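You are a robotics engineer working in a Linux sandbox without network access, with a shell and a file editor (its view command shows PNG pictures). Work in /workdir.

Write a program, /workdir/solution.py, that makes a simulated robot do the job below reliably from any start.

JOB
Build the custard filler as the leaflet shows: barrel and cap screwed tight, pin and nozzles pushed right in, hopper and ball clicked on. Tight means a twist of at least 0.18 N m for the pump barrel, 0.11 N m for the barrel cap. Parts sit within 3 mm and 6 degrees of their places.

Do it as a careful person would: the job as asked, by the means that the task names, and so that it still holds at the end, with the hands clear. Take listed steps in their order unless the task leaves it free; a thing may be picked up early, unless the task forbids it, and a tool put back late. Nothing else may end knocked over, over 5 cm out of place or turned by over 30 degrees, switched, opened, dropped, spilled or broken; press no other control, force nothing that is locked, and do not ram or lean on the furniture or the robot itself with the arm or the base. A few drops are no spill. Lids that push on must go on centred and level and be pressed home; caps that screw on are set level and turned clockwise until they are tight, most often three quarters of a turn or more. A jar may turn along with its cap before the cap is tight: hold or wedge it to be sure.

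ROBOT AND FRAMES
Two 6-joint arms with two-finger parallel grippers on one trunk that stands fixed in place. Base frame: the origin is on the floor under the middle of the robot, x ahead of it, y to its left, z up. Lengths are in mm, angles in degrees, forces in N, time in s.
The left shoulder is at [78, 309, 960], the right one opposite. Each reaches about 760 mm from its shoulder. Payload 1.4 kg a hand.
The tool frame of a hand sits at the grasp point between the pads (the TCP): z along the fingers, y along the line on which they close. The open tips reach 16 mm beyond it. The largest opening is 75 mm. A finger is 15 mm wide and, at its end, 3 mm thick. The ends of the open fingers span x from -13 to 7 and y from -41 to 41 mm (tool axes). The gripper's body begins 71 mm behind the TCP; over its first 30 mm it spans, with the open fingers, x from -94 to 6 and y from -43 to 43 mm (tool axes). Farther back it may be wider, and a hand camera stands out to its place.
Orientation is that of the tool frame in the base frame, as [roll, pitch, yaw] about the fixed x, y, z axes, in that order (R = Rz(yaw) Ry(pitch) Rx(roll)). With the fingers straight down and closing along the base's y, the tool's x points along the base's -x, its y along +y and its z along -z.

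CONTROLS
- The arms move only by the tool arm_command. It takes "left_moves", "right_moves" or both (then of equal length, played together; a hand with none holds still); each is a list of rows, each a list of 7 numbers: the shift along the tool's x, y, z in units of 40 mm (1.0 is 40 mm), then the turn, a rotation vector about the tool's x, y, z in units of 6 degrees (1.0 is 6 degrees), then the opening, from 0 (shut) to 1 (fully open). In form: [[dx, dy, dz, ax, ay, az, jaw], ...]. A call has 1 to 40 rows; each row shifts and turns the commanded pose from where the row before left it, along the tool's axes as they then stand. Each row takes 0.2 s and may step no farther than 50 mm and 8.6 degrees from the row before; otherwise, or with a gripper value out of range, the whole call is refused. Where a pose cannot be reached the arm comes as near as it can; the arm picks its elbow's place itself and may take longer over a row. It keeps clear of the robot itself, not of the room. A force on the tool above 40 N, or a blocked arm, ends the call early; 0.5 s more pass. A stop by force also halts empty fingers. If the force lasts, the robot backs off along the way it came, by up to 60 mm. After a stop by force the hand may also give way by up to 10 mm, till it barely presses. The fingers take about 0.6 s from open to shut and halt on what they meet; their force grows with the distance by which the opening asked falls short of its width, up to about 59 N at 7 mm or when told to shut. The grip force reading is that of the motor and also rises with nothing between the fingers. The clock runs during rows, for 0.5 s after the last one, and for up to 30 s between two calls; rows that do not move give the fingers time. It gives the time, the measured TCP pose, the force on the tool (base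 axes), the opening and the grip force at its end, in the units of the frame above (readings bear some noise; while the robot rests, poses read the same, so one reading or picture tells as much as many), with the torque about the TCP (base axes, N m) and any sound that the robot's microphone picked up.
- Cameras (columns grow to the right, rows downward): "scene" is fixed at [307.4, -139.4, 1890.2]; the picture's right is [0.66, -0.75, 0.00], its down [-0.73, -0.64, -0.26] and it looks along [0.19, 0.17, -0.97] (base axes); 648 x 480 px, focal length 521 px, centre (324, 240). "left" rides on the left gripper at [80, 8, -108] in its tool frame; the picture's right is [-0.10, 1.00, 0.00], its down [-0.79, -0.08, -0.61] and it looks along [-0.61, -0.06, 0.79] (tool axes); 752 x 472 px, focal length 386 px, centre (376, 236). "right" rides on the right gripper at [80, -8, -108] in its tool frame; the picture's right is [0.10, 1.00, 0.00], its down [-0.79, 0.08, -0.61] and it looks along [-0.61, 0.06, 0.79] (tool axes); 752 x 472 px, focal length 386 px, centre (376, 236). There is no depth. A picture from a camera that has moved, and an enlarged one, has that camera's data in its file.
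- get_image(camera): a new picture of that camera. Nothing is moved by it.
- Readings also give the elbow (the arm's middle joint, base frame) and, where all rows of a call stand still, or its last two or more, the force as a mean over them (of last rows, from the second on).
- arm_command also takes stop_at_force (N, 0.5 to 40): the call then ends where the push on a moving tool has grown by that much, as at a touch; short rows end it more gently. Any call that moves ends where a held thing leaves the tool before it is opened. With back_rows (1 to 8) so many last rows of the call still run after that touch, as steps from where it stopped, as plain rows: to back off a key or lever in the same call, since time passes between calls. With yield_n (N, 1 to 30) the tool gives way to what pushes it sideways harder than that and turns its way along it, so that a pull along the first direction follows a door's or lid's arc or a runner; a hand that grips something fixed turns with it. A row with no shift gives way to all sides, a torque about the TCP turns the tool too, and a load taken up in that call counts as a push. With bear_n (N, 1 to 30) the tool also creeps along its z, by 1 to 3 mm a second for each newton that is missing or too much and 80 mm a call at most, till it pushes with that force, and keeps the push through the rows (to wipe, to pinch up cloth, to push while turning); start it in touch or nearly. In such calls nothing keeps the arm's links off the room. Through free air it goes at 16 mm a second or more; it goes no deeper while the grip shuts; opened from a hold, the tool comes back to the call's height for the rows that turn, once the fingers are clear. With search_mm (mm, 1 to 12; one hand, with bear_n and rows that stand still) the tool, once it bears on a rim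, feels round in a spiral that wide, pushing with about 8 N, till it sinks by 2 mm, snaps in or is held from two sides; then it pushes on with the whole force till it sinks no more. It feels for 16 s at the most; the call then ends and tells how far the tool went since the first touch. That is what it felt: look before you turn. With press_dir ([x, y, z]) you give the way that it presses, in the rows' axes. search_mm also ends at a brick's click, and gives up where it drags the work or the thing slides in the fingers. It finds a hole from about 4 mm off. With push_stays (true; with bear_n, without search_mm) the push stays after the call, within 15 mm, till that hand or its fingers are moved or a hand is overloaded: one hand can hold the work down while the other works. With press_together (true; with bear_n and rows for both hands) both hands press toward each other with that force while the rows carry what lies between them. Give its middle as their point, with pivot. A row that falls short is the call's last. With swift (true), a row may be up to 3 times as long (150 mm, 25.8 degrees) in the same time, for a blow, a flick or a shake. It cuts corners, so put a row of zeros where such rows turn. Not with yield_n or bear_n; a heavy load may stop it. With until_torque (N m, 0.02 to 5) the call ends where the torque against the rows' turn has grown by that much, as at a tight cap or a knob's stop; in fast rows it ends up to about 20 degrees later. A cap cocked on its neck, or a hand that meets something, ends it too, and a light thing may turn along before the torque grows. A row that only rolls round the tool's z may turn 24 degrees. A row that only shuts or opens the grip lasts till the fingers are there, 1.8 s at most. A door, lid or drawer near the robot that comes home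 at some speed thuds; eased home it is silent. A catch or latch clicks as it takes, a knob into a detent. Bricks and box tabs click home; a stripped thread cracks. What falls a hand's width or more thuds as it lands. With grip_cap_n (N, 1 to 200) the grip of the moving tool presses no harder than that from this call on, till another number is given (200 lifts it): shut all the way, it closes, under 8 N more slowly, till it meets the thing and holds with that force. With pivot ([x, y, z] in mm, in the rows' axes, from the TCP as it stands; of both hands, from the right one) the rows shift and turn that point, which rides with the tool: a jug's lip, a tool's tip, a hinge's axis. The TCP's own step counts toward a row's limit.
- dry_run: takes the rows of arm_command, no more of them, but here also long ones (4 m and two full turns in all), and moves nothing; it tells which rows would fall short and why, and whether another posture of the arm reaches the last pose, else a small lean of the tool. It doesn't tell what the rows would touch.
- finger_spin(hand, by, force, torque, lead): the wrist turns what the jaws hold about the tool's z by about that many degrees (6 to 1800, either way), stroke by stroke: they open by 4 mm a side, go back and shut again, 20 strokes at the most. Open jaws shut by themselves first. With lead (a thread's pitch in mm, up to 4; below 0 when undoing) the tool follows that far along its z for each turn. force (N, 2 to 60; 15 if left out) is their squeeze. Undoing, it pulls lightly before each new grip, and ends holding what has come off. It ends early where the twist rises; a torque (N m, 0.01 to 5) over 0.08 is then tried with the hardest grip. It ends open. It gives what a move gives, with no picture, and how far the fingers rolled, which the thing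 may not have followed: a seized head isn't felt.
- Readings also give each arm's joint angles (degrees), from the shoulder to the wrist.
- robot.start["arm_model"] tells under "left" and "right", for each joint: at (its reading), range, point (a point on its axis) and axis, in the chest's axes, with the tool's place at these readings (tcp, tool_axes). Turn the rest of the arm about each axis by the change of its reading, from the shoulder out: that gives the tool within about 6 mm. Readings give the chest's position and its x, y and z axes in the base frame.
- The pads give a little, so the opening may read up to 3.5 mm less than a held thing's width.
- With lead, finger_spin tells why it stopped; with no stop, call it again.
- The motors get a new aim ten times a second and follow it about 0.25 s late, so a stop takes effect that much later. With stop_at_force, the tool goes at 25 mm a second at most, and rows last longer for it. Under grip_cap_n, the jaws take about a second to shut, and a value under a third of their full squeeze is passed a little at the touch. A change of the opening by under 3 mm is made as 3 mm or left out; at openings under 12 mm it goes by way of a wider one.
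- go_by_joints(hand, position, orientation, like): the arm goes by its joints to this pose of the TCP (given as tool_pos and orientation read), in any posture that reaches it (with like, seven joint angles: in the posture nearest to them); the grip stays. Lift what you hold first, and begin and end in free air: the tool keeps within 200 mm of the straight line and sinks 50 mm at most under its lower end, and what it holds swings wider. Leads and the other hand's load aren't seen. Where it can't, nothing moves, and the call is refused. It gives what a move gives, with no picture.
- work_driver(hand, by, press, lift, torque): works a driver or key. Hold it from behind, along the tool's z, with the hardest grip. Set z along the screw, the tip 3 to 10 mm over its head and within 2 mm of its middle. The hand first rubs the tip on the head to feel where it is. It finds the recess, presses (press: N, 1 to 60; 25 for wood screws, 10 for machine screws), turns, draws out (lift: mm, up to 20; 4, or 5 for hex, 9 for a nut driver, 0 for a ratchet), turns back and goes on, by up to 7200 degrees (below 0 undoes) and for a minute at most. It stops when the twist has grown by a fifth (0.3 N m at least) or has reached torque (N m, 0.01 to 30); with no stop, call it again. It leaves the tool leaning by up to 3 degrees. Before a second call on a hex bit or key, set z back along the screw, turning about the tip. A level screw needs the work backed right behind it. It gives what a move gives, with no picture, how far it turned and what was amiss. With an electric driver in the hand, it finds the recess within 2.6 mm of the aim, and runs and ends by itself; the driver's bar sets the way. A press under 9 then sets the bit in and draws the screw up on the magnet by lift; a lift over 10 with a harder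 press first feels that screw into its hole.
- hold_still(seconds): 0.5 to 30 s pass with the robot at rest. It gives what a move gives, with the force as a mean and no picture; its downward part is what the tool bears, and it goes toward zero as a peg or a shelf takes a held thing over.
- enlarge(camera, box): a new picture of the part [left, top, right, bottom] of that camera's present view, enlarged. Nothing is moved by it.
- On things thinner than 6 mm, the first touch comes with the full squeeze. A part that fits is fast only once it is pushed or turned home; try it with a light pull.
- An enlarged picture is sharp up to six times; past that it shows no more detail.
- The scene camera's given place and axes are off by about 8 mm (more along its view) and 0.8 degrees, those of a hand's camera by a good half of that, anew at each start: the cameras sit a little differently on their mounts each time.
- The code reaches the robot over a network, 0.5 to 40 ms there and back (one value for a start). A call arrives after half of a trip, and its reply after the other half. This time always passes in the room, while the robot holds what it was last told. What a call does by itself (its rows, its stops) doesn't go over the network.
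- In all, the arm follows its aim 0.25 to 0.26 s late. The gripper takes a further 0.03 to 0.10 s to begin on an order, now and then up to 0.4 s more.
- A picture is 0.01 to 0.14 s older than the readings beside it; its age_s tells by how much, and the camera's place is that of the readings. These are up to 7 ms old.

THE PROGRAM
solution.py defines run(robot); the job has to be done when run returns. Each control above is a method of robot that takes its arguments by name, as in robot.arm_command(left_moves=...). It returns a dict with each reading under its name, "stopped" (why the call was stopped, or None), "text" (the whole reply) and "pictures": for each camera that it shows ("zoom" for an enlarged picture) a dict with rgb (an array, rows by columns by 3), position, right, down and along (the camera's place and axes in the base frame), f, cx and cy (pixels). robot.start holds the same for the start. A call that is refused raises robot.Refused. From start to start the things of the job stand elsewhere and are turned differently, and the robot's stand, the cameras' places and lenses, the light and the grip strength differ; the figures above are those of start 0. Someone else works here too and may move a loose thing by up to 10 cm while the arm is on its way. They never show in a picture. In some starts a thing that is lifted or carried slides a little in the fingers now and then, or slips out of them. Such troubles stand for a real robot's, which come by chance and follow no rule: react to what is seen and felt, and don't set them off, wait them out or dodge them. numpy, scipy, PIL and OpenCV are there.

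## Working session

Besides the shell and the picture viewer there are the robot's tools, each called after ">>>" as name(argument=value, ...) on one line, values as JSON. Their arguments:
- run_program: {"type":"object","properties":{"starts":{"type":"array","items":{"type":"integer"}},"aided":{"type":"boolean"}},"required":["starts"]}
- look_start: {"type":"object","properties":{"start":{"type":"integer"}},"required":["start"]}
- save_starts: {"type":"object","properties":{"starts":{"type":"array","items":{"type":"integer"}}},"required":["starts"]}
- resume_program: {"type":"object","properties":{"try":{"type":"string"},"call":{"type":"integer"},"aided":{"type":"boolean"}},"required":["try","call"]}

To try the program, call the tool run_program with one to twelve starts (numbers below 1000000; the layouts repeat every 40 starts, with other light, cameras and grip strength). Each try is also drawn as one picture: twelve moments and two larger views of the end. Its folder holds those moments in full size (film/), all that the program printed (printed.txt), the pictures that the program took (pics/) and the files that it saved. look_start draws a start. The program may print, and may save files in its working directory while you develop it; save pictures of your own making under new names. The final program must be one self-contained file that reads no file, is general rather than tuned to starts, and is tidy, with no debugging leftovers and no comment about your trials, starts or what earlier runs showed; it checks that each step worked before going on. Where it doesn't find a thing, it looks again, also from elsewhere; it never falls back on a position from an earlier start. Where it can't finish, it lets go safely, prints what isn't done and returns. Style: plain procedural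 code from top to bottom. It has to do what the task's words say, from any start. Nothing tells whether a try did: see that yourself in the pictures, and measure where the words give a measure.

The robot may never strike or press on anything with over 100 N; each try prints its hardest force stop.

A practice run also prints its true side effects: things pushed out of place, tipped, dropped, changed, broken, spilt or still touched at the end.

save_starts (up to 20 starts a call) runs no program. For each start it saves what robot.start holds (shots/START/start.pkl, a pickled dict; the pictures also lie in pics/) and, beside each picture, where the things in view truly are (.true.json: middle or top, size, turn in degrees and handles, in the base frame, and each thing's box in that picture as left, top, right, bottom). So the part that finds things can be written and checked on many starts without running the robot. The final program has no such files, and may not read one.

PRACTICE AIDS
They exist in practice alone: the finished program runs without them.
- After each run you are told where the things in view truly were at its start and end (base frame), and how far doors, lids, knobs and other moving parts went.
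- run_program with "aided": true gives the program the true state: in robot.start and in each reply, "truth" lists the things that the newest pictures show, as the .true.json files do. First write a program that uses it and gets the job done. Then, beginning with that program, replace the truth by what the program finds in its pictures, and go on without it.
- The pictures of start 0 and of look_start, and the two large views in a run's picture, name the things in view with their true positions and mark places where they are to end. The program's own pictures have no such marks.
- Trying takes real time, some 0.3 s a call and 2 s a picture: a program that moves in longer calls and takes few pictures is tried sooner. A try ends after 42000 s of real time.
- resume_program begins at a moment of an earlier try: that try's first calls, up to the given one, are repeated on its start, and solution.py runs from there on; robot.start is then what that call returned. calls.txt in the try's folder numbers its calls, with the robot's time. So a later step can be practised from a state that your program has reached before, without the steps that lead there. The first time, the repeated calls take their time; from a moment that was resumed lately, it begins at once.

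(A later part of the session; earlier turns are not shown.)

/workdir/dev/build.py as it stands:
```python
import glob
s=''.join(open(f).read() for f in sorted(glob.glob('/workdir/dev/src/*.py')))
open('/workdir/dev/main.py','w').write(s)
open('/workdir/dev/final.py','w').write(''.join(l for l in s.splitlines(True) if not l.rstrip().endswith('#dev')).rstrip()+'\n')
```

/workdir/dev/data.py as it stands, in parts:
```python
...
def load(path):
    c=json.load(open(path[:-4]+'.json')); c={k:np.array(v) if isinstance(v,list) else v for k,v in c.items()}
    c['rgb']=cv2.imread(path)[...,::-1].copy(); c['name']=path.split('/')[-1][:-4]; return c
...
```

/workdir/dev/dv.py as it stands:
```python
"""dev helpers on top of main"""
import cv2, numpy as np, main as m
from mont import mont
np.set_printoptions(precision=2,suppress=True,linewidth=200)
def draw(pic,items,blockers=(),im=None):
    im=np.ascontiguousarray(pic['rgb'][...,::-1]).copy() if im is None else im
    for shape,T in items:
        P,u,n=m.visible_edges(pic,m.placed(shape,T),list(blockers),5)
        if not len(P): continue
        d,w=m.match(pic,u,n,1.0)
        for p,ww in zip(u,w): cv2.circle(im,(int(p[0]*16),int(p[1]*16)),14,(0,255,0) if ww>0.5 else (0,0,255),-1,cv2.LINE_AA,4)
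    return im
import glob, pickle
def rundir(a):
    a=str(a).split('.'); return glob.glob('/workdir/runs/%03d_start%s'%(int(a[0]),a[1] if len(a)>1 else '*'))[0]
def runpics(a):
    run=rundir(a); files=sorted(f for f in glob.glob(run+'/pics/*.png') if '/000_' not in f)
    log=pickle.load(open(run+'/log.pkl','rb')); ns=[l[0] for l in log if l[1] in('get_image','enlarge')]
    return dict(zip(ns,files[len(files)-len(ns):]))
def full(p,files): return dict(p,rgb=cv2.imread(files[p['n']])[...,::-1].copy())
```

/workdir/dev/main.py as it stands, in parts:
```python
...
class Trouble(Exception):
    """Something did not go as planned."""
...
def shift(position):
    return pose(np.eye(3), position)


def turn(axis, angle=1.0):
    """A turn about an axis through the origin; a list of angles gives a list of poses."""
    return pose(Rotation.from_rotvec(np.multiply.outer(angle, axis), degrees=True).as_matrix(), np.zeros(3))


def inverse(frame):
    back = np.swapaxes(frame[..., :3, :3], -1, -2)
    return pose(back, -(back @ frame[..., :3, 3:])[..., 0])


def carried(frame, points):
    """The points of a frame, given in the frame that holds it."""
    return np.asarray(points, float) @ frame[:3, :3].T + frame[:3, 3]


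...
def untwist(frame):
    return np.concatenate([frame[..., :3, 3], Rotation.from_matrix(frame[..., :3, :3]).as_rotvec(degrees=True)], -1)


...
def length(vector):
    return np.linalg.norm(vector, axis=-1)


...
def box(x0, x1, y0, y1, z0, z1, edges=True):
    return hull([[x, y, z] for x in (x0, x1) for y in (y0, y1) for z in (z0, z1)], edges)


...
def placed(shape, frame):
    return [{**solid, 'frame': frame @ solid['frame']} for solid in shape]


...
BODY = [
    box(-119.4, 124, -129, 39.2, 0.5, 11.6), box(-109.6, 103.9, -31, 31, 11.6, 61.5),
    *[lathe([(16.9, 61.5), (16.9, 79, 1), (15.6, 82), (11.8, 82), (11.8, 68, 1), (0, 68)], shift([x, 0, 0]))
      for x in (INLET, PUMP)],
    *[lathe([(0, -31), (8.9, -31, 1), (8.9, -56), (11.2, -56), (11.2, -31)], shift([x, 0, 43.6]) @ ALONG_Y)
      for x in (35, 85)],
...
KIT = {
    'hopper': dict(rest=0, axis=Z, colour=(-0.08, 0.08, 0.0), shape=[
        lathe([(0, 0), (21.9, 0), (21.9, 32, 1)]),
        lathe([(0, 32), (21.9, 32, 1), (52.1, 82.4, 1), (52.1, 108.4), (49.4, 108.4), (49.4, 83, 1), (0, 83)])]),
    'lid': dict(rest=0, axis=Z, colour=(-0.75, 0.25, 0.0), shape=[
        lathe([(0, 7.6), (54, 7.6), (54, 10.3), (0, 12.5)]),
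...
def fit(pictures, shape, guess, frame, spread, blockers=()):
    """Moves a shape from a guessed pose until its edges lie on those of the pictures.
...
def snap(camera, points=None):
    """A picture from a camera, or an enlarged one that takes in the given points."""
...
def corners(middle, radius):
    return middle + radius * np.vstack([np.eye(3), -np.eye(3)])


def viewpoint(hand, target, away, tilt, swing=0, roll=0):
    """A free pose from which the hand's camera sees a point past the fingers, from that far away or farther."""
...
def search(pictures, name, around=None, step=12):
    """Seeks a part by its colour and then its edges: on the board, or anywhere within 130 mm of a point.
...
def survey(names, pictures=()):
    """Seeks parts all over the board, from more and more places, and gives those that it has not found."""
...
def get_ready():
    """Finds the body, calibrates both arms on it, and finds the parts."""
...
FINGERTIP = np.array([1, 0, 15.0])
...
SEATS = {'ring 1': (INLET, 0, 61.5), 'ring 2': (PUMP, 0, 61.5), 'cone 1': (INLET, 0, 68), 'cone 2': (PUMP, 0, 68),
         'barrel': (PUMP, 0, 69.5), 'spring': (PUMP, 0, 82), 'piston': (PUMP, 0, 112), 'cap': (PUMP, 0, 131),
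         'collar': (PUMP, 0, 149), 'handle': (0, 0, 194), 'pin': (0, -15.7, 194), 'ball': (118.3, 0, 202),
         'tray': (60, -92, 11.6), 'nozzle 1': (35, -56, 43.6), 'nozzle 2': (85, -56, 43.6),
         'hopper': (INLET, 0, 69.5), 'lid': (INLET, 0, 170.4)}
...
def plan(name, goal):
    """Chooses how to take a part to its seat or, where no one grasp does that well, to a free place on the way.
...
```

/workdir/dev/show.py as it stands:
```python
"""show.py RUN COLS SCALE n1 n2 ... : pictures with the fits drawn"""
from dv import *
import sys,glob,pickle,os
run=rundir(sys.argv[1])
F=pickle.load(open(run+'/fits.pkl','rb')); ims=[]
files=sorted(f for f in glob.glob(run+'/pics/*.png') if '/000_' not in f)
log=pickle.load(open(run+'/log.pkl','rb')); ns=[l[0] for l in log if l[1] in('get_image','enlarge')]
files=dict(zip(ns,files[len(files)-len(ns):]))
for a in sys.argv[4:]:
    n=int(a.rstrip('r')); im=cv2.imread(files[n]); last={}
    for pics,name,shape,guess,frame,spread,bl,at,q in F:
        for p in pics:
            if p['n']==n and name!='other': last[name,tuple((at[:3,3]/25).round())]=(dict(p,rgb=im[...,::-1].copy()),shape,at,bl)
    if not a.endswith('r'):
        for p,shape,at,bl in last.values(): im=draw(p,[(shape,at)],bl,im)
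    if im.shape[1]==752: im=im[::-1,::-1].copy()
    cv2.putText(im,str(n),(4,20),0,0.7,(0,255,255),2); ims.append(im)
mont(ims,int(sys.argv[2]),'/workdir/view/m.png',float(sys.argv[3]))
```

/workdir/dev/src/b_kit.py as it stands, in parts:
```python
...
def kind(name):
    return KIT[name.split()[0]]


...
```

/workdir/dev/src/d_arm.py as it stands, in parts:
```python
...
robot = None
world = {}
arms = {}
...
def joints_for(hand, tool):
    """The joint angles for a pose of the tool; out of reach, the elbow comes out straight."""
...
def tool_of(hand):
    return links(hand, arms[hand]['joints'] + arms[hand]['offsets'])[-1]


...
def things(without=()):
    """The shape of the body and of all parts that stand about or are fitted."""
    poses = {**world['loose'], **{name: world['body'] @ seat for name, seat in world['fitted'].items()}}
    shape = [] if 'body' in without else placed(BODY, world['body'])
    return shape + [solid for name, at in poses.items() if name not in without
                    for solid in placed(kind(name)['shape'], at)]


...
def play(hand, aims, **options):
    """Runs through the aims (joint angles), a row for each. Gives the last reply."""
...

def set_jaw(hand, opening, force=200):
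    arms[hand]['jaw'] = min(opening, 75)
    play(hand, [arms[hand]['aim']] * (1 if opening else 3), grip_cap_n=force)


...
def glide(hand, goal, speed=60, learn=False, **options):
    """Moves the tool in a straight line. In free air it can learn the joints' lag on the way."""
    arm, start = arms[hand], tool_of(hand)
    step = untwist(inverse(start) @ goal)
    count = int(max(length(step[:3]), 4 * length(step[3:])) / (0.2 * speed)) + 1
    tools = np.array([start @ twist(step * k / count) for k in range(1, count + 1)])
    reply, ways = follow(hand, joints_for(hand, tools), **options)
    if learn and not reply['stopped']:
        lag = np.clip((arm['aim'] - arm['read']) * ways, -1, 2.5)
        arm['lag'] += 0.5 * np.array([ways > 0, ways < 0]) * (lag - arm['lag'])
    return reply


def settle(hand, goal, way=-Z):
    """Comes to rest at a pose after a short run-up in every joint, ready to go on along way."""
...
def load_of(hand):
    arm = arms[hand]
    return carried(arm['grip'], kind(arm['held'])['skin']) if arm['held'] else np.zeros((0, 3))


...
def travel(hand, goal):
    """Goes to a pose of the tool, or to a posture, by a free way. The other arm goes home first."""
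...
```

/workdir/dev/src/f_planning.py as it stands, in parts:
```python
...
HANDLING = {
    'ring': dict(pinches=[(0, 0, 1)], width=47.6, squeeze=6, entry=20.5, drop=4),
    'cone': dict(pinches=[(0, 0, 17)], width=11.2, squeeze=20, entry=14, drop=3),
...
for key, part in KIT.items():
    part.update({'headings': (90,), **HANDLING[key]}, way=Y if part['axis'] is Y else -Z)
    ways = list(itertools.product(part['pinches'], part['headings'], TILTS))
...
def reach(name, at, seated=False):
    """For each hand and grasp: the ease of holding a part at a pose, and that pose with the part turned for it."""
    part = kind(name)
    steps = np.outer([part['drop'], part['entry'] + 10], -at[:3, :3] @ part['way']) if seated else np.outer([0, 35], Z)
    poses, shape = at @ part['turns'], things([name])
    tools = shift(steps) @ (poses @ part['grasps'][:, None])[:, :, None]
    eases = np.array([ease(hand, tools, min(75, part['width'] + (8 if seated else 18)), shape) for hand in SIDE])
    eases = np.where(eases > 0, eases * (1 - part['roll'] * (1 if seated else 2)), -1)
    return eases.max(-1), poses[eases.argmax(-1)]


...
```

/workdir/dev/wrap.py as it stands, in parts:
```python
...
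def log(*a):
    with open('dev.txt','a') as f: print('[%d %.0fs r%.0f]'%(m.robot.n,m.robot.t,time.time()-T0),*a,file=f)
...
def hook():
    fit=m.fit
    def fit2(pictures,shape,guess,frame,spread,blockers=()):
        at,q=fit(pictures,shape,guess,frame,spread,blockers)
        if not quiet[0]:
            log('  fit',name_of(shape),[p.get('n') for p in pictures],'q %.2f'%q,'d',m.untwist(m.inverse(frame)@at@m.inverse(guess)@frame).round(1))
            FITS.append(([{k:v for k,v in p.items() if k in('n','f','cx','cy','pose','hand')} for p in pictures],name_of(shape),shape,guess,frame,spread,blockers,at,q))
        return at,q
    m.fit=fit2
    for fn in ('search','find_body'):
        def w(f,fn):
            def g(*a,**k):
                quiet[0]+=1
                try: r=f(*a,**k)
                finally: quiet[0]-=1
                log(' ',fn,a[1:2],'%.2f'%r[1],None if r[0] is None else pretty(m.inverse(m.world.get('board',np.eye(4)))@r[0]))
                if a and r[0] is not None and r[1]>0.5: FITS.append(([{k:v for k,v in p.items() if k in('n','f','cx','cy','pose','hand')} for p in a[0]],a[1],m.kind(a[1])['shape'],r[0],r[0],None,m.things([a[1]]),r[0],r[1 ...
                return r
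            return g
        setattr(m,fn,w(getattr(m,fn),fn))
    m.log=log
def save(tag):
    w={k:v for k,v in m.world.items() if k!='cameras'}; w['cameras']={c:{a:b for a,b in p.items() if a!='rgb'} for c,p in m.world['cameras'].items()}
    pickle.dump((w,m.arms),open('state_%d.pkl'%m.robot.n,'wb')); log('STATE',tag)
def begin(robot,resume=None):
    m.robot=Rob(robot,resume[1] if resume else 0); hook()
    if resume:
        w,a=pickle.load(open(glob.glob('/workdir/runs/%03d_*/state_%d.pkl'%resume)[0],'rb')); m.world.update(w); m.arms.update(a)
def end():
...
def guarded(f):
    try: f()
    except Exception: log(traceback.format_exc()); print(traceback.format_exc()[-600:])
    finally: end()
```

```bash
cd /workdir/dev; python3 - <<'E'
s=open('src/d_arm.py').read()
s=s.replace('''def set_jaw(hand, opening, force=200):
    arms[hand]['jaw'] = min(opening, 75)
    play(hand, [arms[hand]['aim']] * (1 if opening else 3), grip_cap_n=force)
''','''def open_jaw(hand, opening):
    arms[hand].update(jaw=min(opening, 75), held=None)
    play(hand, [arms[hand]['aim']])


def shut_jaw(hand, force):
    arms[hand]['jaw'] = 0
    play(hand, [arms[hand]['aim']] * 3, grip_cap_n=force)
''')
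open('src/d_arm.py','w').write(s)
s=open('wrap.py').read()
s=s.replace("def begin(robot,resume=None):","""def truth(*names):
    t={}
    for x in m.robot.truth or []: t.setdefault(x['name'],[]).append(x)
    if 'filler body' not in t: return
    b=t['filler body'][0]; B=m.shift(b['centre'])@m.turn(m.Z,b['yaw'])@m.shift([-2.5,45,-103])
    log('TRUTH body',b['centre'],b['yaw'],[(x['name'],(m.carried(m.inverse(B),x['centre'])).round().tolist(),x['tilt']) for n in t for x in t[n] if n!='filler body' and abs(m.carried(m.inverse(B),x['centre'])[0])<140])
def begin(robot,resume=None):""")
s=s.replace("    m.log=log\n","    m.log=log; m.save=save; m.truth=truth; m.pretty=pretty\n")
s=s.replace("glob.glob('/workdir/runs/%03d_*/state_%d.pkl'%resume)[0]","glob.glob('/workdir/runs/%03d_start%s/state_%d.pkl'%(resume[0],resume[2] if len(resume)>2 else '*',resume[1]))[0]")
open('wrap.py','w').write(s)
E
cat > src/g_handling.py <<'E'
# ---------------------------------------------------------------- taking parts up

def find_again(hand, name, pictures):
    """Seeks a part that is not where it was: near that place, from farther off too, and then all over the board."""
    place = carried(world['loose'].pop(name), kind(name)['middle'])
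    for view in (None, (330, 20), (330, 30, 35), (330, 30, -35)):
        tool = view and viewpoint(hand, place, *view)
        if tool is not None:
            world['unseen'] = placed([box(-110, 110, -110, 110, -50, 70)], shift(place))
            travel(hand, tool)
            world['unseen'] = []
            pictures = pictures + [snap(hand)]
        at, worth = search(pictures, name, place)
        if worth > 0.6:
            world['loose'][name] = at
            return
    if survey([name]):
        raise Trouble('the %s is not to be found' % name)


def locate(hand, name):
    """Takes a close look at a loose part. Tells whether it still stands about where it was thought to."""
    part, others, guess = kind(name), things([name]), world['loose'][name]
    picture, slope = snap(hand), 3 if part['axis'] is Y else 0.4
    spread = [5, 5, 2.5, slope, slope, 0 if part['axis'] is Z else 3]
    at, quality = fit([picture], part['shape'], guess, shift(carried(guess, part['middle'])), spread, others)
    if quality < 0.45:
        find_again(hand, name, [picture])
        return False
    if name == 'handle':
        ends = [at, at @ shift([117.3, 0, 0]) @ turn(Z, 180)]
        at = max(ends, key=lambda end: fit([picture], part['shape'][1:], end, end, [0.7] * 3 + [0] * 3,
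                                           placed(part['shape'][:1], end))[1])
    world['loose'][name] = at
    return length(at[:3, 3] - guess[:3, 3]) < 15


def pick(name, goal):
    """Takes a part up. Gives the hand, where the part is to go, and whether that is its seat."""
    part = kind(name)
    for _ in range(7):
        hand, grasp, world['loose'][name], end, seated = plan(name, goal)
        arm = arms[hand]
        if arm['aim_known']:
            open_jaw(hand, part['width'] + 20)
        travel(hand, shift(40 * Z) @ world['loose'][name] @ grasp)
        settle(hand, shift(32 * Z) @ world['loose'][name] @ grasp)
        if not locate(hand, name):
            continue
        at = world['loose'][name]
        settle(hand, shift(24 * Z) @ at @ grasp)
        if not locate(hand, name):
            continue
        at = world['loose'][name]
        glide(hand, at @ grasp, 40)
        log('pick miss', untwist(inverse(at @ grasp) @ tool_of(hand)).round(1))  #dev
        shut_jaw(hand, part['squeeze'])
        log('gap', arm['gap'], 'for', part['width'], untwist(inverse(at @ grasp) @ tool_of(hand)).round(1))  #dev
        off_centre = carried(inverse(tool_of(hand)) @ at @ grasp, FINGERTIP)[1]
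        grip = shift(-off_centre * Y) @ inverse(tool_of(hand)) @ at
        if -4.5 < arm['gap'] - part['width'] < 3:
            arm.update(held=name, grip=grip)
            del world['loose'][name]
            glide(hand, shift(25 * Z) @ tool_of(hand))
            if see_held(hand, [snap(hand, held_points(hand))], things()):
                return hand, end, seated
            world['loose'][name] = at
        open_jaw(hand, part['width'] + 20)
        glide(hand, shift(35 * Z) @ at @ grasp)
    raise Trouble('the %s cannot be taken up' % name)


def held_pose(hand):
    return tool_of(hand) @ arms[hand]['grip']


def held_points(hand):
    skin = carried(tool_of(hand), load_of(hand))
    return np.vstack([skin + 12, skin - 12])


def see_held(hand, pictures, blockers):
    """Measures how the part sits in the fingers. Tells whether it is there."""
    arm = arms[hand]
    pinch = tool_of(hand) @ shift([-2, 0, 10])
    for spread in ([1, 0.6, 1, 0.7, 2, 0.7], [4, 1, 4, 2, 8, 2]):
        at, quality = fit(pictures, kind(arm['held'])['shape'], held_pose(hand), pinch, spread, blockers)
        if quality > 0.45:
            arm['grip'] = inverse(tool_of(hand)) @ at
            return True
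    return False


# ---------------------------------------------------------------- putting parts in

def fitted_shape(body, without=None):
    return [solid for name, seat in world['fitted'].items() if name != without
            for solid in placed(kind(name)['shape'], body @ seat)]


def see_body(hand, name, body, spread):
    """Looks at a part's seat from close by. Gives the body's pose as seen from there, and the enlarged picture."""
    mouth = np.array(SEATS[name]) - kind(name)['entry'] * kind(name)['way']
    held = placed(kind(name)['shape'], held_pose(hand)) if arms[hand]['held'] else []
    wide = snap(hand)
    body, quality = fit([wide], BODY, body, body @ shift(mouth), spread, held + fitted_shape(body))
    points = corners(carried(body, mouth), 35)
    close = snap(hand, np.vstack([points, held_points(hand)]) if held else points)
    body, quality = fit([wide, close], BODY, body, body @ shift(mouth), [1, 1, 1, 0.3, 0.3, 0.3], held + fitted_shape(body))
    return body, close


def short_of(hand, seat):
    """How far the held part still has to go along its way to a seat."""
    return (seat[:3, 3] - held_pose(hand)[:3, 3]) @ seat[:3, :3] @ kind(arms[hand]['held'])['way']


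def align(hand, name, body, seat, aside):
    """Steers the held part by sight to just before the mouth of its seat. Gives the body's pose as last seen."""
    arm, part = arms[hand], kind(name)
    way = body[:3, :3] @ part['way']
    for count in range(6):
        before = shift(aside - (part['entry'] + (10 if count == 0 else 4)) * way) @ body @ seat
        settle(hand, before @ inverse(arm['grip']), way)
        log('settle miss', untwist(inverse(before) @ held_pose(hand)).round(1))  #dev
        body, close = see_body(hand, name, body, [4, 4, 4, 1, 1, 1] if count == 0 else [1.5, 1.5, 1.5, 0.4, 0.4, 0.4])
        if not see_held(hand, [close], placed(BODY, body) + fitted_shape(body)):
            raise Trouble('the %s has left the fingers' % name)
        error = untwist(inverse(shift(aside) @ body @ seat) @ held_pose(hand))
        log('align', error.round(1))  #dev
        if count and length(np.cross(error[:3], part['way'])) < 0.7:
            break
    return body


def feed(hand, name, seat):
    """Moves the held part along its way, a little at a time, until it is at its seat or sticks."""
    part = kind(name)
    way = seat[:3, :3] @ part['way']
    stops = np.arange(part['entry'] - 5, part['drop'] + 3, -9)
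    for back in [*stops, part['drop'] - (part['drop'] == 0) * 2]:
        glide(hand, shift(-back * way) @ seat @ inverse(arms[hand]['grip']), 25)
        log('feed', back, untwist(inverse(seat) @ held_pose(hand)).round(1), arms[hand]['force'])  #dev
        if short_of(hand, seat) > back + 3:
            break
    return short_of(hand, seat)


def let_go(hand, way):
    open_jaw(hand, kind(arms[hand]['held'])['width'] + 10)
    glide(hand, shift(-30 * way) @ tool_of(hand), 50)


def see_seated(hand, name, body):
    """Measures where a part that has been let go sits on the body."""
    part = kind(name)
    body, close = see_body(hand, name, body, [2, 2, 2, 0.5, 0.5, 0.5])
    guess = body @ shift(SEATS[name])
    at, quality = fit([close], part['shape'], guess, guess @ shift(part['middle']), [1.5, 1.5, 3, 2, 2, 1],
                      placed(BODY, body) + fitted_shape(body, name))
    log('SEATED', name, round(quality, 2), untwist(inverse(guess) @ at).round(1))  #dev
    return inverse(body) @ at


def put_in(name):
    part = kind(name)
    hand, end, seated = pick(name, world['body'] @ shift(SEATS[name]))
    body, seat = world['body'], inverse(world['body']) @ end
    way = body[:3, :3] @ part['way']
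    travel(hand, shift(-(part['entry'] + 24) * way) @ end @ inverse(arms[hand]['grip']))
    body = align(hand, name, body, seat, np.zeros(3))
    left = feed(hand, name, body @ seat)
    snap(hand)  #dev
    let_go(hand, way)
    world['fitted'][name] = shift(SEATS[name])
    see_seated(hand, name, body)
    truth()  #dev
    save(name)  #dev


E
python3 build.py; cat > ../solution.py <<'E'
import sys
sys.path.insert(0,'/workdir/dev')
from wrap import *
def job():
    m.get_ready(); save('ready')
    for n in list(m.SEATS)[:5]: m.put_in(n)
def run(robot):
    begin(robot); guarded(job)
E
```

```text
(no output)
```

>>> run_program(starts=[0], aided=true)

```text
start 0: the program ran to its end; ended at 304 s after 190 calls; force stops 0; side effects: none; picture: runs/010_start0/film.png
truly, at the start (base frame, mm): filler body middle [510.0, 40.0, 855.0], turned -91.0 degrees; valve cone middle [428.0, 288.0, 764.0], turned -91.0 degrees; seal ring middle [429.0, 448.0, 763.0], turned -91.0 degrees; valve cone middle [427.0, 228.0, 764.0], turned -91.0 degrees; seal ring middle [428.0, 363.0, 763.0], turned -91.0 degrees; return spring middle [558.0, -153.0, 767.0], turned -91.0 degrees; piston middle [517.0, 258.0, 788.0], turned -91.0 degrees; dose collar middle [558.0, -223.0, 759.0], turned -91.0 degrees; pump handle middle [642.0, -334.0, 776.0], turned -91.0 degrees; pivot pin middle [460.0, -307.0, 772.0], turned -91.0 degrees; drip catcher middle [643.0, -184.0, 761.0], turned -91.0 degrees; filling nozzle middle [458.0, -162.0, 772.0], turned -91.0 degrees; filling nozzle middle [458.0, -232.0, 772.0], turned -91.0 degrees; hopper top middle [628.0, 276.0, 767.0], turned -91.0 degrees; pump barrel middle [519.0, 438.0, 789.0], turned -91.0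 degrees; barrel cap middle [518.0, 348.0, 761.0], turned -91.0 degrees
truly, at the end (base frame, mm): filler body middle [510.0, 40.0, 855.0], turned -91.0 degrees; valve cone middle [428.0, 288.0, 764.0], turned -91.0 degrees; seal ring middle [429.0, 448.0, 763.0], turned -91.0 degrees; valve cone middle [427.0, 228.0, 764.0], turned -91.0 degrees; seal ring middle [445.0, 362.0, 760.0], turned -100.0 degrees; return spring middle [558.0, -153.0, 767.0], turned -91.0 degrees; piston middle [517.0, 258.0, 788.0], turned -91.0 degrees; dose collar middle [558.0, -223.0, 759.0], turned -91.0 degrees; pump handle middle [642.0, -334.0, 776.0], turned -91.0 degrees; pivot pin middle [460.0, -307.0, 772.0], turned -91.0 degrees; drip catcher middle [643.0, -184.0, 761.0], turned -91.0 degrees; filling nozzle middle [458.0, -162.0, 772.0], turned -91.0 degrees; filling nozzle middle [458.0, -232.0, 772.0], turned -91.0 degrees; hopper top middle [628.0, 276.0, 767.0], turned -91.0 degrees; pump barrel middle [519.0, 438.0, 789.0], turned -91.0 degrees; barrel cap middle [518.0, 348.0, 761.0], turned -91.0 degrees
Traceback (most recent call last):
  File "/workdir/dev/wrap.py", line 64, in guarded
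    try: f()
         ~^^
  File "solution.py", line 6, in job
    for n in list(m.SEATS)[:5]: m.put_in(n)
                                ~~~~~~~~^^^
  File "/workdir/dev/main.py", line 1156, in put_in
    hand, end, seated = pick(name, world['body'] @ shift(SEATS[name]))
                        ~~~~^^^^^^^^^^^^^^^^^^^^^^^^^^^^^^^^^^^^^^^^^^
  File "/workdir/dev/main.py", line 1059, in pick
    raise Trouble('the %s cannot be taken up' % name)
main.Trouble: the ring 1 cannot be taken up
```

```bash
cd /workdir/dev; sed -n '/STATE ready/,$p' ../runs/010_start0/dev.txt | head -50
```

```text
[61 86s r101] STATE ready
[61 86s r101]   grasp ring 1 left tilt 38 1.13 1.12
[67 114s r124]   fit ring [67] q 0.73 d [-8.  -2.5  0.3  0.5  0.5 -0. ]
[70 116s r126]   fit ring [70] q 0.71 d [ 1.5  0.5  0.4  0.2  0.3 -0. ]
[71 117s r127] pick miss [ 1.9  1.2 -0.3 -0.1  0.2  0. ]
[72 120s r139] gap 37.4 for 47.6 [-4.1 -2.5 -1.9  0.4 -1.9  0.5]
[74 123s r146]   grasp ring 1 left tilt 38 1.13 1.12
[79 127s r150]   fit ring [79] q 0.73 d [ 5.4  0.7  0.5  0.1  0.2 -0. ]
[82 129s r152]   fit ring [82] q 0.73 d [-0.1 -0.2 -0.9  0.2  0.   0. ]
[83 130s r153] pick miss [ 1.4  1.7 -0.5 -0.4  0.1  0.4]
[84 133s r164] gap 31.2 for 47.6 [ -7.5 -10.2   0.3   1.5  -2.3  -1.9]
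[86 135s r169]   grasp ring 1 left tilt 38 1.13 1.12
[91 139s r173]   fit ring [91] q 0.33 d [10.6 -2.4 -5.5 -0.2 -0.2  0. ]
[91 139s r173]   search ('ring 1',) 0.42 [-310.4 -130.5    9.9    0.     0.     0. ]
[93 143s r177]   search ('ring 1',) 0.48 [-320.1 -126.8    9.4    0.     0.     0. ]
[95 146s r180]   search ('ring 1',) 0.54 [-321.4 -119.8    3.1    0.     0.     0. ]
[97 152s r186]   search ('ring 1',) 0.54 [-321.4 -119.8    3.1    0.     0.     0. ]
[106 164s r198]   search ('ring 1',) 0.72 [-322.6 -122.4    6.3    0.     0.     0. ]
[106 164s r198]   grasp ring 1 left tilt 38 1.13 1.12
[112 174s r206]   fit ring [112] q 0.31 d [ 6.5 -0.7  0.9 -0.1  0.5  0. ]
[112 174s r206]   search ('ring 1',) 0.54 [-321.7 -118.2    2.1    0.     0.     0. ]
[114 177s r210]   search ('ring 1',) 0.56 [-320.6 -121.6    4.7    0.     0.     0. ]
[116 180s r213]   search ('ring 1',) 0.56 [-321.5 -117.9    5.5    0.     0.     0. ]
[118 186s r218]   search ('ring 1',) 0.55 [-321.  -116.2    6.3    0.     0.     0. ]
[127 199s r231]   search ('ring 1',) 0.71 [-322.7 -122.     6.1    0.     0.     0. ]
[127 199s r231]   grasp ring 1 left tilt 38 1.13 1.12
[133 209s r240]   fit ring [133] q 0.33 d [ 4.3 -2.  -2.   0.  -0.   0. ]
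[133 209s r240]   search ('ring 1',) 0.55 [-321.  -117.7    4.5    0.     0.     0. ]
[135 212s r243]   search ('ring 1',) 0.59 [-321.7 -117.9    1.5    0.     0.     0. ]
[137 215s r247]   search ('ring 1',) 0.57 [-322.1 -117.8    4.     0.     0.     0. ]
[139 221s r253]   search ('ring 1',) 0.55 [-321.3 -115.9    5.9    0.     0.     0. ]
[148 234s r265]   search ('ring 1',) 0.69 [-322.5 -121.     5.3    0.     0.     0. ]
[148 234s r265]   grasp ring 1 left tilt 38 1.13 1.12
[154 243s r272]   fit ring [154] q 0.31 d [ 5.2 -1.9  1.5 -0.4  0.3  0. ]
[154 243s r272]   search ('ring 1',) 0.46 [-320.2 -114.5    5.8    0.     0.     0. ]
[156 247s r276]   search ('ring 1',) 0.56 [-321.3 -115.2    5.1    0.     0.     0. ]
[158 250s r279]   search ('ring 1',) 0.56 [-322.2 -115.8    5.1    0.     0.     0. ]
[160 255s r284]   search ('ring 1',) 0.53 [-321.  -116.7    6.8    0.     0.     0. ]
[169 268s r295]   search ('ring 1',) 0.70 [-322.9 -122.4    6.8    0.     0.     0. ]
[169 268s r295]   grasp ring 1 left tilt 38 1.13 1.12
[175 278s r302]   fit ring [175] q 0.32 d [ 6.2 -1.5  0.5 -0.3  0.3 -0. ]
[175 278s r303]   search ('ring 1',) 0.54 [-321.5 -117.3    4.4    0.     0.     0. ]
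[177 282s r306]   search ('ring 1',) 0.58 [-321.3 -113.4    3.2    0.     0.     0. ]
[179 285s r308]   search ('ring 1',) 0.57 [-321.3 -113.5    3.3    0.     0.     0. ]
[181 291s r313]   search ('ring 1',) 0.54 [-322.7 -116.5    3.9    0.     0.     0. ]
[190 304s r324]   search ('ring 1',) 0.72 [-322.6 -121.8    6.1    0.     0.     0. ]
[190 304s r324] Traceback (most recent call last):
  File "/workdir/dev/wrap.py", line 64, in guarded
    try: f()
         ~^^
```

```bash
cd /workdir/dev; python3 show.py 10 2 1 67 70r 82r 91r; python3 - <<'E'
import pickle
L=pickle.load(open('/workdir/runs/010_start0/log.pkl','rb'))
for n,name,k,r in L:
    if n in (71,72,73,83,84,85): print(n,{a:(b if 'moves' not in a else len(b)) for a,b in k.items()},[l for l in r['text'].split('\n') if not l.startswith(('right','chest','truth'))][:14])
E
```

```text
71 {'left_moves': 3} ['time: 117.0', 'left_tool_pos: [424.1, 356.6, 770.3]', 'left_orientation: [178.5, 40.2, -116.2]', 'left_force: [0.0, 0.2, 0.2]', 'left_ft_torque: [-0.05, -0.01, -0.04]', 'left_finger_gap: 68.1', 'left_grasp_force: 0.1', 'left_joint angles: [2.0, 29.7, 0.0, 124.0, 8.8, 126.8, 60.5]', 'left_elbow: [210.8, 295.1, 1189.0]', "left joints allow a turn about the tool's z of: [190.0, -50.0]"]
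72 {'left_moves': 3, 'grip_cap_n': 6} ['time: 120.1', 'left_tool_pos: [429.1, 358.2, 775.4]', 'left_orientation: [178.6, 42.2, -116.8]', 'left_force: [-1.4, 0.5, 3.9]', 'left_mean force: [-0.75, -0.16, 4.0]', 'left_ft_torque: [0.09, 0.17, -0.16]', 'left_finger_gap: 37.4', 'left_grasp_force: 7.8', 'left_joint angles: [2.5, 29.4, 0.0, 123.8, 7.8, 128.5, 59.6]', 'left_elbow: [209.9, 294.0, 1189.9]', "left joints allow a turn about the tool's z of: [190.0, -50.0]"]
73 {'left_moves': 1} ['time: 121.5', 'left_tool_pos: [430.7, 359.0, 777.3]', 'left_orientation: [178.8, 42.6, -116.6]', 'left_force: [-0.4, 0.4, 0.2]', 'left_mean force: [-0.36, 0.15, 0.32]', 'left_ft_torque: [0.01, -0.02, -0.02]', 'left_finger_gap: 67.6', 'left_grasp_force: 0.0', 'left_joint angles: [2.4, 29.3, 0.0, 123.7, 7.6, 128.7, 59.4]', 'left_elbow: [209.2, 294.1, 1190.0]', "left joints allow a turn about the tool's z of: [190.0, -50.0]"]
83 {'left_moves': 4} ['time: 130.2', 'left_tool_pos: [429.1, 357.5, 770.4]', 'left_orientation: [177.5, 40.4, -116.9]', 'left_force: [-1.4, 0.6, 0.8]', 'left_ft_torque: [-0.01, 0.07, -0.05]', 'left_finger_gap: 67.6', 'left_grasp_force: 0.0', 'left_joint angles: [2.0, 30.8, 0.0, 122.0, 10.2, 127.3, 60.2]', 'left_elbow: [215.0, 295.0, 1187.1]', "left joints allow a turn about the tool's z of: [190.0, -50.0]"]
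84 {'left_moves': 3, 'grip_cap_n': 6} ['time: 133.2', 'left_tool_pos: [443.0, 358.8, 775.2]', 'left_orientation: [-178.6, 42.7, -113.8]', 'left_force: [-1.4, 1.9, 0.4]', 'left_mean force: [0.32, 0.53, 1.1]', 'left_ft_torque: [0.02, -0.06, 0.0]', 'left_finger_gap: 31.2', 'left_grasp_force: 4.0', 'left_joint angles: [2.1, 30.9, 0.0, 121.8, 7.0, 128.4, 60.6]', 'left_elbow: [215.0, 294.0, 1187.0]', "left joints allow a turn about the tool's z of: [190.0, -50.0]"]
85 {'left_moves': 1} ['time: 134.1', 'left_tool_pos: [437.0, 359.3, 773.7]', 'left_orientation: [179.5, 42.1, -115.1]', 'left_force: [0.8, 0.3, 0.2]', 'left_mean force: [0.14, 0.41, 0.69]', 'left_ft_torque: [0.03, -0.05, 0.02]', 'left_finger_gap: 67.3', 'left_grasp_force: 0.2', 'left_joint angles: [2.1, 30.9, 0.0, 121.8, 8.4, 128.4, 60.6]', 'left_elbow: [215.0, 294.0, 1187.0]', "left joints allow a turn about the tool's z of: [190.0, -50.0]"]
```

View /workdir/view/m.png

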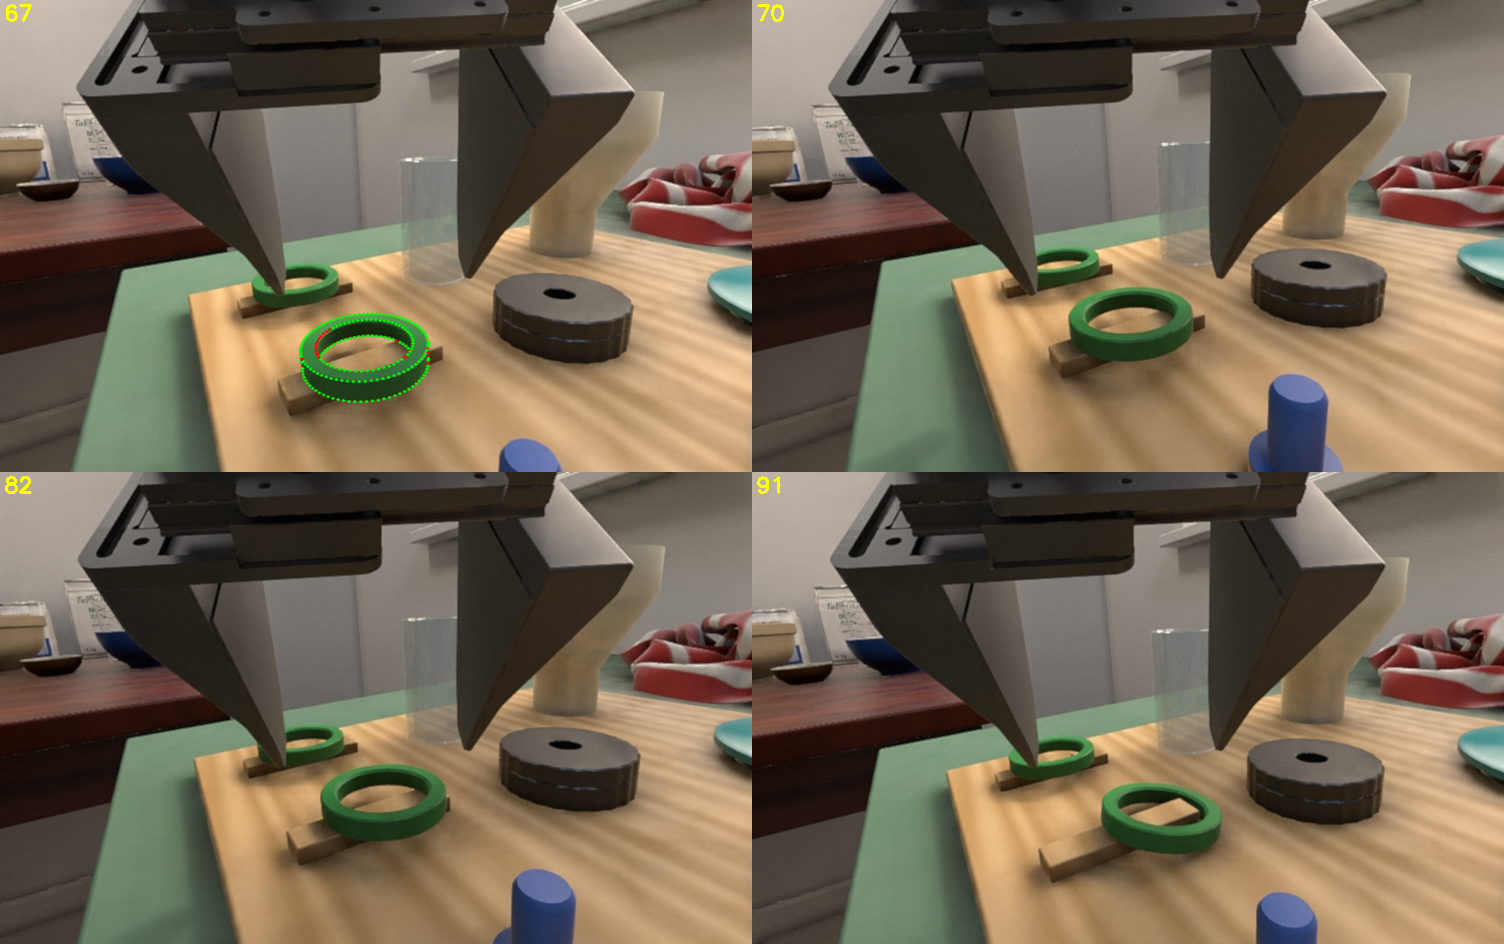

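```bash
cd /workdir/dev; python3 - <<'E'
s=open('src/d_arm.py').read()
s=s.replace('''def shut_jaw(hand, force):
    arms[hand]['jaw'] = 0
    play(hand, [arms[hand]['aim']] * 3, grip_cap_n=force)
''','''def shut_jaw(hand, force, opening=0):
    arms[hand]['jaw'] = opening
    play(hand, [arms[hand]['aim']] * 3, grip_cap_n=force)
''')
s=s.replace('''    if learn and not reply['stopped']:
''','''    log('    glide', (joints_for(hand, goal) - joints_for(hand, start)).round(1), 'err', (joints_for(hand, goal) - arm['joints'] - arm['offsets']).round(2), 'aim-read', (arm['aim'] - arm['read']).round(2), 'L' * learn)  #dev
    if learn and not reply['stopped']:
''')
open('src/d_arm.py','w').write(s)
s=open('src/f_planning.py').read()
s=s.replace("'ring': dict(pinches=[(0, 0, 1)], width=47.6, squeeze=6, entry=20.5, drop=4)","'ring': dict(pinches=[(0, 0, 3)], width=47.6, squeeze=20, shut=45.3, entry=20.5, drop=3)")
s=s.replace("{'headings': (90,), **","{'headings': (90,), 'shut': 0, **")
s=s.replace('''    return eases.max(-1), poses''','''    if part is KIT['ring'] and not seated:  # the fingers go on either side of the stick that it lies on
        eases[..., np.abs(poses[:, :3, 1] @ world['board'][:3, 0]) > 0.65] = -1
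    return eases.max(-1), poses''')
open('src/f_planning.py','w').write(s)
s=open('src/g_handling.py').read()
s=s.replace("shut_jaw(hand, part['squeeze'])","shut_jaw(hand, part['squeeze'], part['shut'])")
s=s.replace('''    picture, slope = snap(hand), 3 if part['axis'] is Y else 0.4
    spread = [5, 5, 2.5, slope, slope, 0 if part['axis'] is Z else 3]
    at, quality = fit([picture], part['shape'], guess, shift(carried(guess, part['middle'])), spread, others)
    if quality < 0.45:
''','''    picture = snap(hand)
    for wide, slope in ((5, 2 if part['axis'] is Y else 0.4), (8, 7)):
        spread = [wide, wide, wide / 2, slope, slope, 0 if part['axis'] is Z else wide / 2]
        at, quality = fit([picture], part['shape'], guess, shift(carried(guess, part['middle'])), spread, others)
        if quality > 0.45:
            break
    else:
''')
open('src/g_handling.py','w').write(s)
E
python3 build.py; cat > go.py <<'E'
"""go.py RUN CALL 'python code' : writes the dev solution"""
import sys
res=None if sys.argv[1]=='-' else (int(sys.argv[1].split('.')[0]),int(sys.argv[2]))+tuple(sys.argv[1].split('.')[1:])
body=''.join('    '+l+'\n' for l in sys.argv[3].split('\n'))
open('/workdir/solution.py','w').write("import sys\nsys.path.insert(0,'/workdir/dev')\nfrom wrap import *\ndef job():\n"+body+"def run(robot):\n    begin(robot,%r); guarded(job)\n"%(res,))
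E
python3 go.py 10 61 "for n in list(m.SEATS)[:5]: m.put_in(n)"; sed -i 's/print(traceback.format_exc()\[-600:\])/print(traceback.format_exc()[-200:])/' wrap.py; sed -n 58,64p ../runs/010_start0/calls.txt | cut -c1-150
```

```text
58 83.9 s arm_command
59 84.8 s arm_command
60 86.0 s arm_command
61 86.0 s get_image
62 106.2 s arm_command
63 108.6 s arm_command
64 111.7 s arm_command
```

>>> resume_program(try="010_start0", call=61, aided=true)

```text
start 0: the program ran to its end; ended at 108 s after 18 calls; force stops 0; side effects: none; picture: runs/011_start0/film.png
truly, at the start (base frame, mm): filler body middle [510.0, 40.0, 855.0], turned -91.0 degrees; valve cone middle [428.0, 288.0, 764.0], turned -91.0 degrees; seal ring middle [429.0, 448.0, 763.0], turned -91.0 degrees; valve cone middle [427.0, 228.0, 764.0], turned -91.0 degrees; seal ring middle [428.0, 363.0, 763.0], turned -91.0 degrees; return spring middle [558.0, -153.0, 767.0], turned -91.0 degrees; piston middle [517.0, 258.0, 788.0], turned -91.0 degrees; dose collar middle [558.0, -223.0, 759.0], turned -91.0 degrees; pump handle middle [642.0, -334.0, 776.0], turned -91.0 degrees; pivot pin middle [460.0, -307.0, 772.0], turned -91.0 degrees; drip catcher middle [643.0, -184.0, 761.0], turned -91.0 degrees; filling nozzle middle [458.0, -162.0, 772.0], turned -91.0 degrees; filling nozzle middle [458.0, -232.0, 772.0], turned -91.0 degrees; hopper top middle [628.0, 276.0, 767.0], turned -91.0 degrees; pump barrel middle [519.0, 438.0, 789.0], turned -91.0 degrees; barrel cap middle [518.0, 348.0, 761.0], turned -91.0 degrees
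truly, at the end (base frame, mm): filler body middle [510.0, 40.0, 855.0], turned -91.0 degrees; seal ring middle [429.0, 448.0, 763.0], turned -91.0 degrees; valve cone middle [427.0, 228.0, 764.0], turned -91.0 degrees; return spring middle [558.0, -153.0, 767.0], turned -91.0 degrees; dose collar middle [558.0, -223.0, 759.0], turned -91.0 degrees; pump handle middle [642.0, -334.0, 776.0], turned -91.0 degrees; pivot pin middle [460.0, -307.0, 772.0], turned -91.0 degrees; drip catcher middle [643.0, -184.0, 761.0], turned -91.0 degrees; filling nozzle middle [458.0, -162.0, 772.0], turned -91.0 degrees; filling nozzle middle [458.0, -232.0, 772.0], turned -91.0 degrees; hopper top middle [628.0, 276.0, 767.0], turned -91.0 degrees; pump barrel middle [519.0, 438.0, 789.0], turned -91.0 degrees; barrel cap middle [518.0, 348.0, 761.0], turned -91.0 degrees; ball grip middle [557.0, -298.0, 767.0], turned -91.0 degrees; custard hopper middle [629.0, 426.0, 806.0], turned -91.0 degrees; filler board middle [535.0, 37.0, 756.0], turned -91.0 degrees
y = align(hand, name, body, seat, np.zeros(3))
  File "/workdir/dev/main.py", line 1123, in align
    raise Trouble('the %s has left the fingers' % name)
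main.Trouble: the ring 1 has left the fingers
```

```bash
cd /workdir/dev; head -30 ../runs/011_start0/dev.txt; grep -n "get_image\|enlarge" ../runs/011_start0/calls.txt | tail -7;  python3 show.py 11 2 1 70 74r 78 79
```

```text
[61 86s r53]   grasp ring 1 left tilt 22 1.14 1.02
[66 94s r59]     glide [ 0.7  1.6  0.6 -2.7  1.   1. ] err [-0.14 -0.2   0.19 -0.62 -0.28 -0.08] aim-read [ 0.25  0.5   0.61 -1.09  0.22  0.42] L
[67 94s r60]   fit ring [67] q 0.76 d [-6.3 -3.4  1.2  0.1  0.4 -0. ]
[69 97s r61]     glide [ 0.6  1.8  1.3 -3.3  0.7  0.6] err [ 0.13  0.03 -0.08  0.17  0.24  0.18] aim-read [ 0.45  0.63  0.33 -0.61  0.61  0.64] L
[70 97s r62]   fit ring [70] q 0.78 d [ 0.1 -0.2  0.1  0.1  0.2  0. ]
[71 98s r63]     glide [ 0.2  3.8  1.  -4.4  0.4  0.2] err [ 0.01  0.22 -0.34  0.51  0.03 -0.24] aim-read [ 0.4   0.84  0.03 -0.19  0.52  0.31] 
[71 98s r63] pick miss [-0.5 -0.4 -0.3  0.2 -0.3 -0.3]
[72 100s r66] gap 44.2 for 47.6 [ 1.  -0.   1.4 -0.1 -0.4 -0.2]
[73 101s r67]     glide [ 0.  -3.8 -1.4  5.2  0.   0. ] err [-0.04  0.32  0.22 -0.32 -0.01  0.  ] aim-read [ 0.21 -0.68 -0.58  0.28  0.18  0.26] 
[74 101s r68]   fit ring [74] q 0.28 d [-3.2 -0.2  2.1  0.1 -1.  -0. ]
[74 101s r68]   fit ring [74] q 0.55 d [-1.4 -0.5 11.8 -0.4 -2.1  0.1]
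[77 108s r73]     glide [ 0.7  0.5  2.4 -2.   0.8  0.8] err [-0.11  0.12  0.27  0.2  -0.25 -0.  ] aim-read [ 0.28  0.73  0.64 -0.49  0.23  0.55] L
[77 108s r73] settle miss [ 1.   2.3  2.7  0.6  0.  -0. ]
[78 108s r74]   fit body [78] q 0.66 d [-4.3 -0.   0.8 -0.3 -0.3 -0. ]
[79 108s r75]   fit body [78, 79] q 0.69 d [-0.3 -0.3  0.4 -0.1  0.1  0. ]
[79 108s r75]   fit ring [79] q 0.11 d [ 1.7  0.5  0.8  0.   2.5 -0.1]
[79 108s r75]   fit ring [79] q 0.21 d [ 1.3 -0.7 -4.1 -0.4 26.7  0.5]
[79 108s r75] Traceback (most recent call last):
  File "/workdir/dev/wrap.py", line 64, in guarded
    try: f()
         ~^^
  File "solution.py", line 5, in job
    for n in list(m.SEATS)[:5]: m.put_in(n)
                                ~~~~~~~~^^^
  File "/workdir/dev/main.py", line 1166, in put_in
    body = align(hand, name, body, seat, np.zeros(3))
  File "/workdir/dev/main.py", line 1123, in align
    raise Trouble('the %s has left the fingers' % name)
main.Trouble: the ring 1 has left the fingers

57:57 81.5 s get_image
61:61 86.0 s get_image
67:67 94.3 s get_image
70:70 96.6 s get_image
74:74 101.4 s enlarge
78:78 107.9 s get_image
79:79 108.2 s enlarge
```

View /workdir/view/m.png

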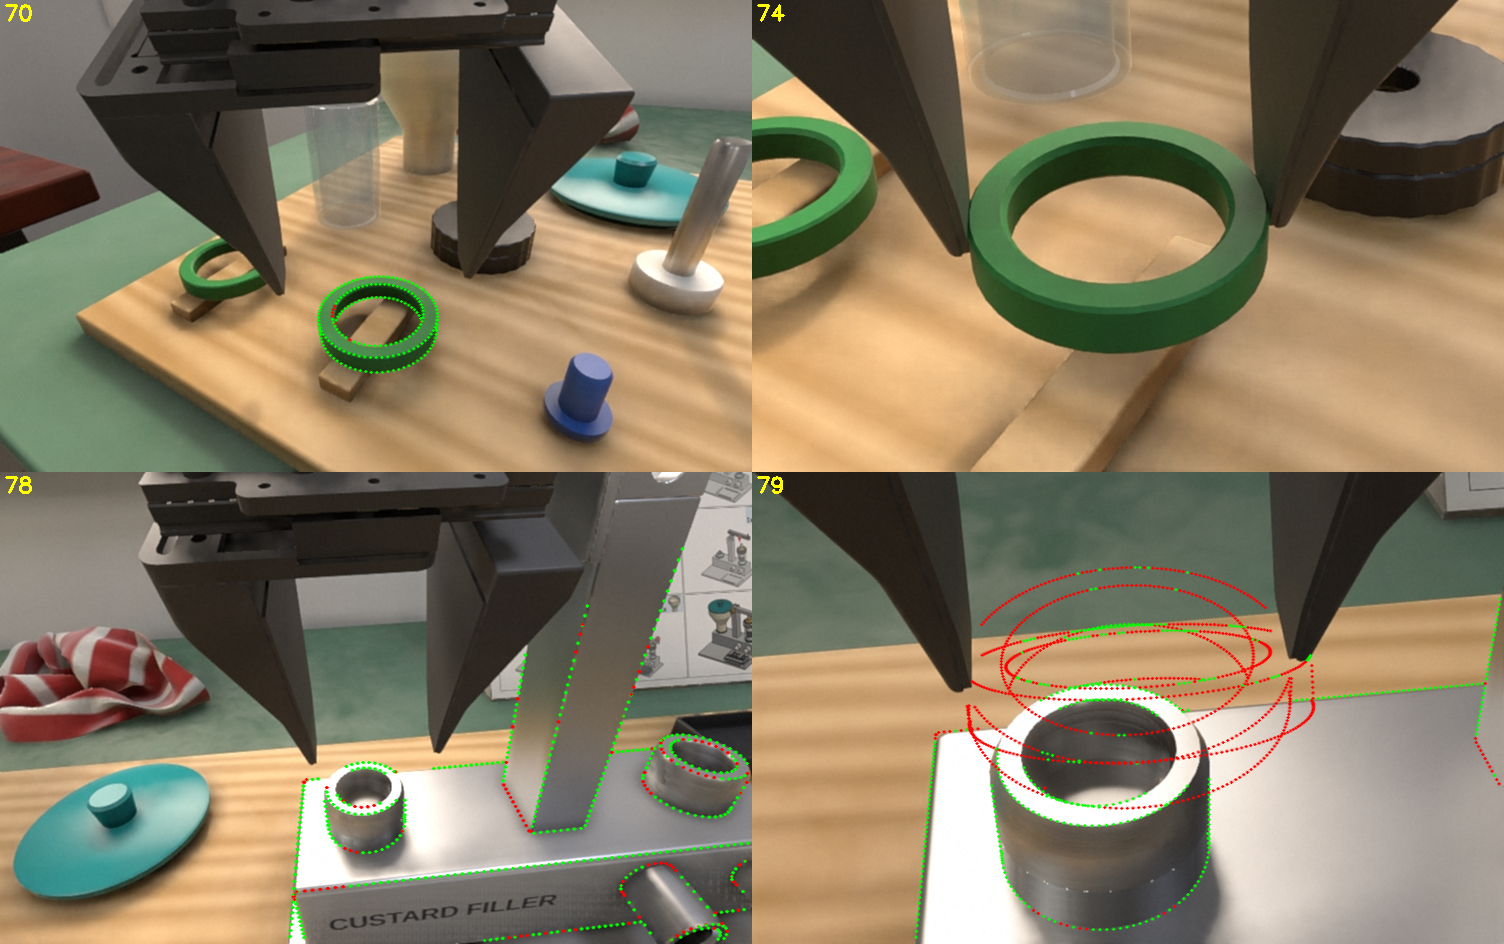

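```bash
cd /workdir/dev; python3 - <<'E'
import pickle
L=pickle.load(open('/workdir/runs/011_start0/log.pkl','rb'))
for n,name,k,r in L:
    if n>=71: print(n,name,len(k.get('left_moves',[])),r.get('time'),r.get('left_finger_gap'),r.get('left_grasp_force'),r.get('left_force'),r.get('stopped'),[l for l in r['text'].split('\n') if not l.startswith(('right','chest','truth','left','time'))][:3])
E
ls ../runs/011_start0/film
```

```text
71 arm_command 3 97.9 68.1 0.1 [-0.5, 0.4, 1.3] None []
72 arm_command 3 100.2 44.2 1.2 [-1.0, -0.1, 0.9] None []
73 arm_command 3 101.4 44.2 0.0 [0.0, 0.8, -1.3] None []
74 enlarge 0 None None None None None ['2.54 times; it has an f, cx and cy of its own']
75 arm_command 18 105.8 44.2 0.0 [-5.4, 2.1, -1.4] None []
76 arm_command 2 106.8 44.2 0.1 [3.4, -2.2, 0.5] None []
77 arm_command 3 107.9 44.2 0.1 [0.5, 0.2, 0.4] None []
78 get_image 0 None None None None None ['taken']
79 enlarge 0 None None None None None ['2.71 times; it has an f, cx and cy of its own']
00_0s.png
01_13s.png
02_19s.png
03_34s.png
04_45s.png
05_52s.png
06_64s.png
07_69s.png
08_80s.png
09_92s.png
10_98s.png
11_108s.png
```

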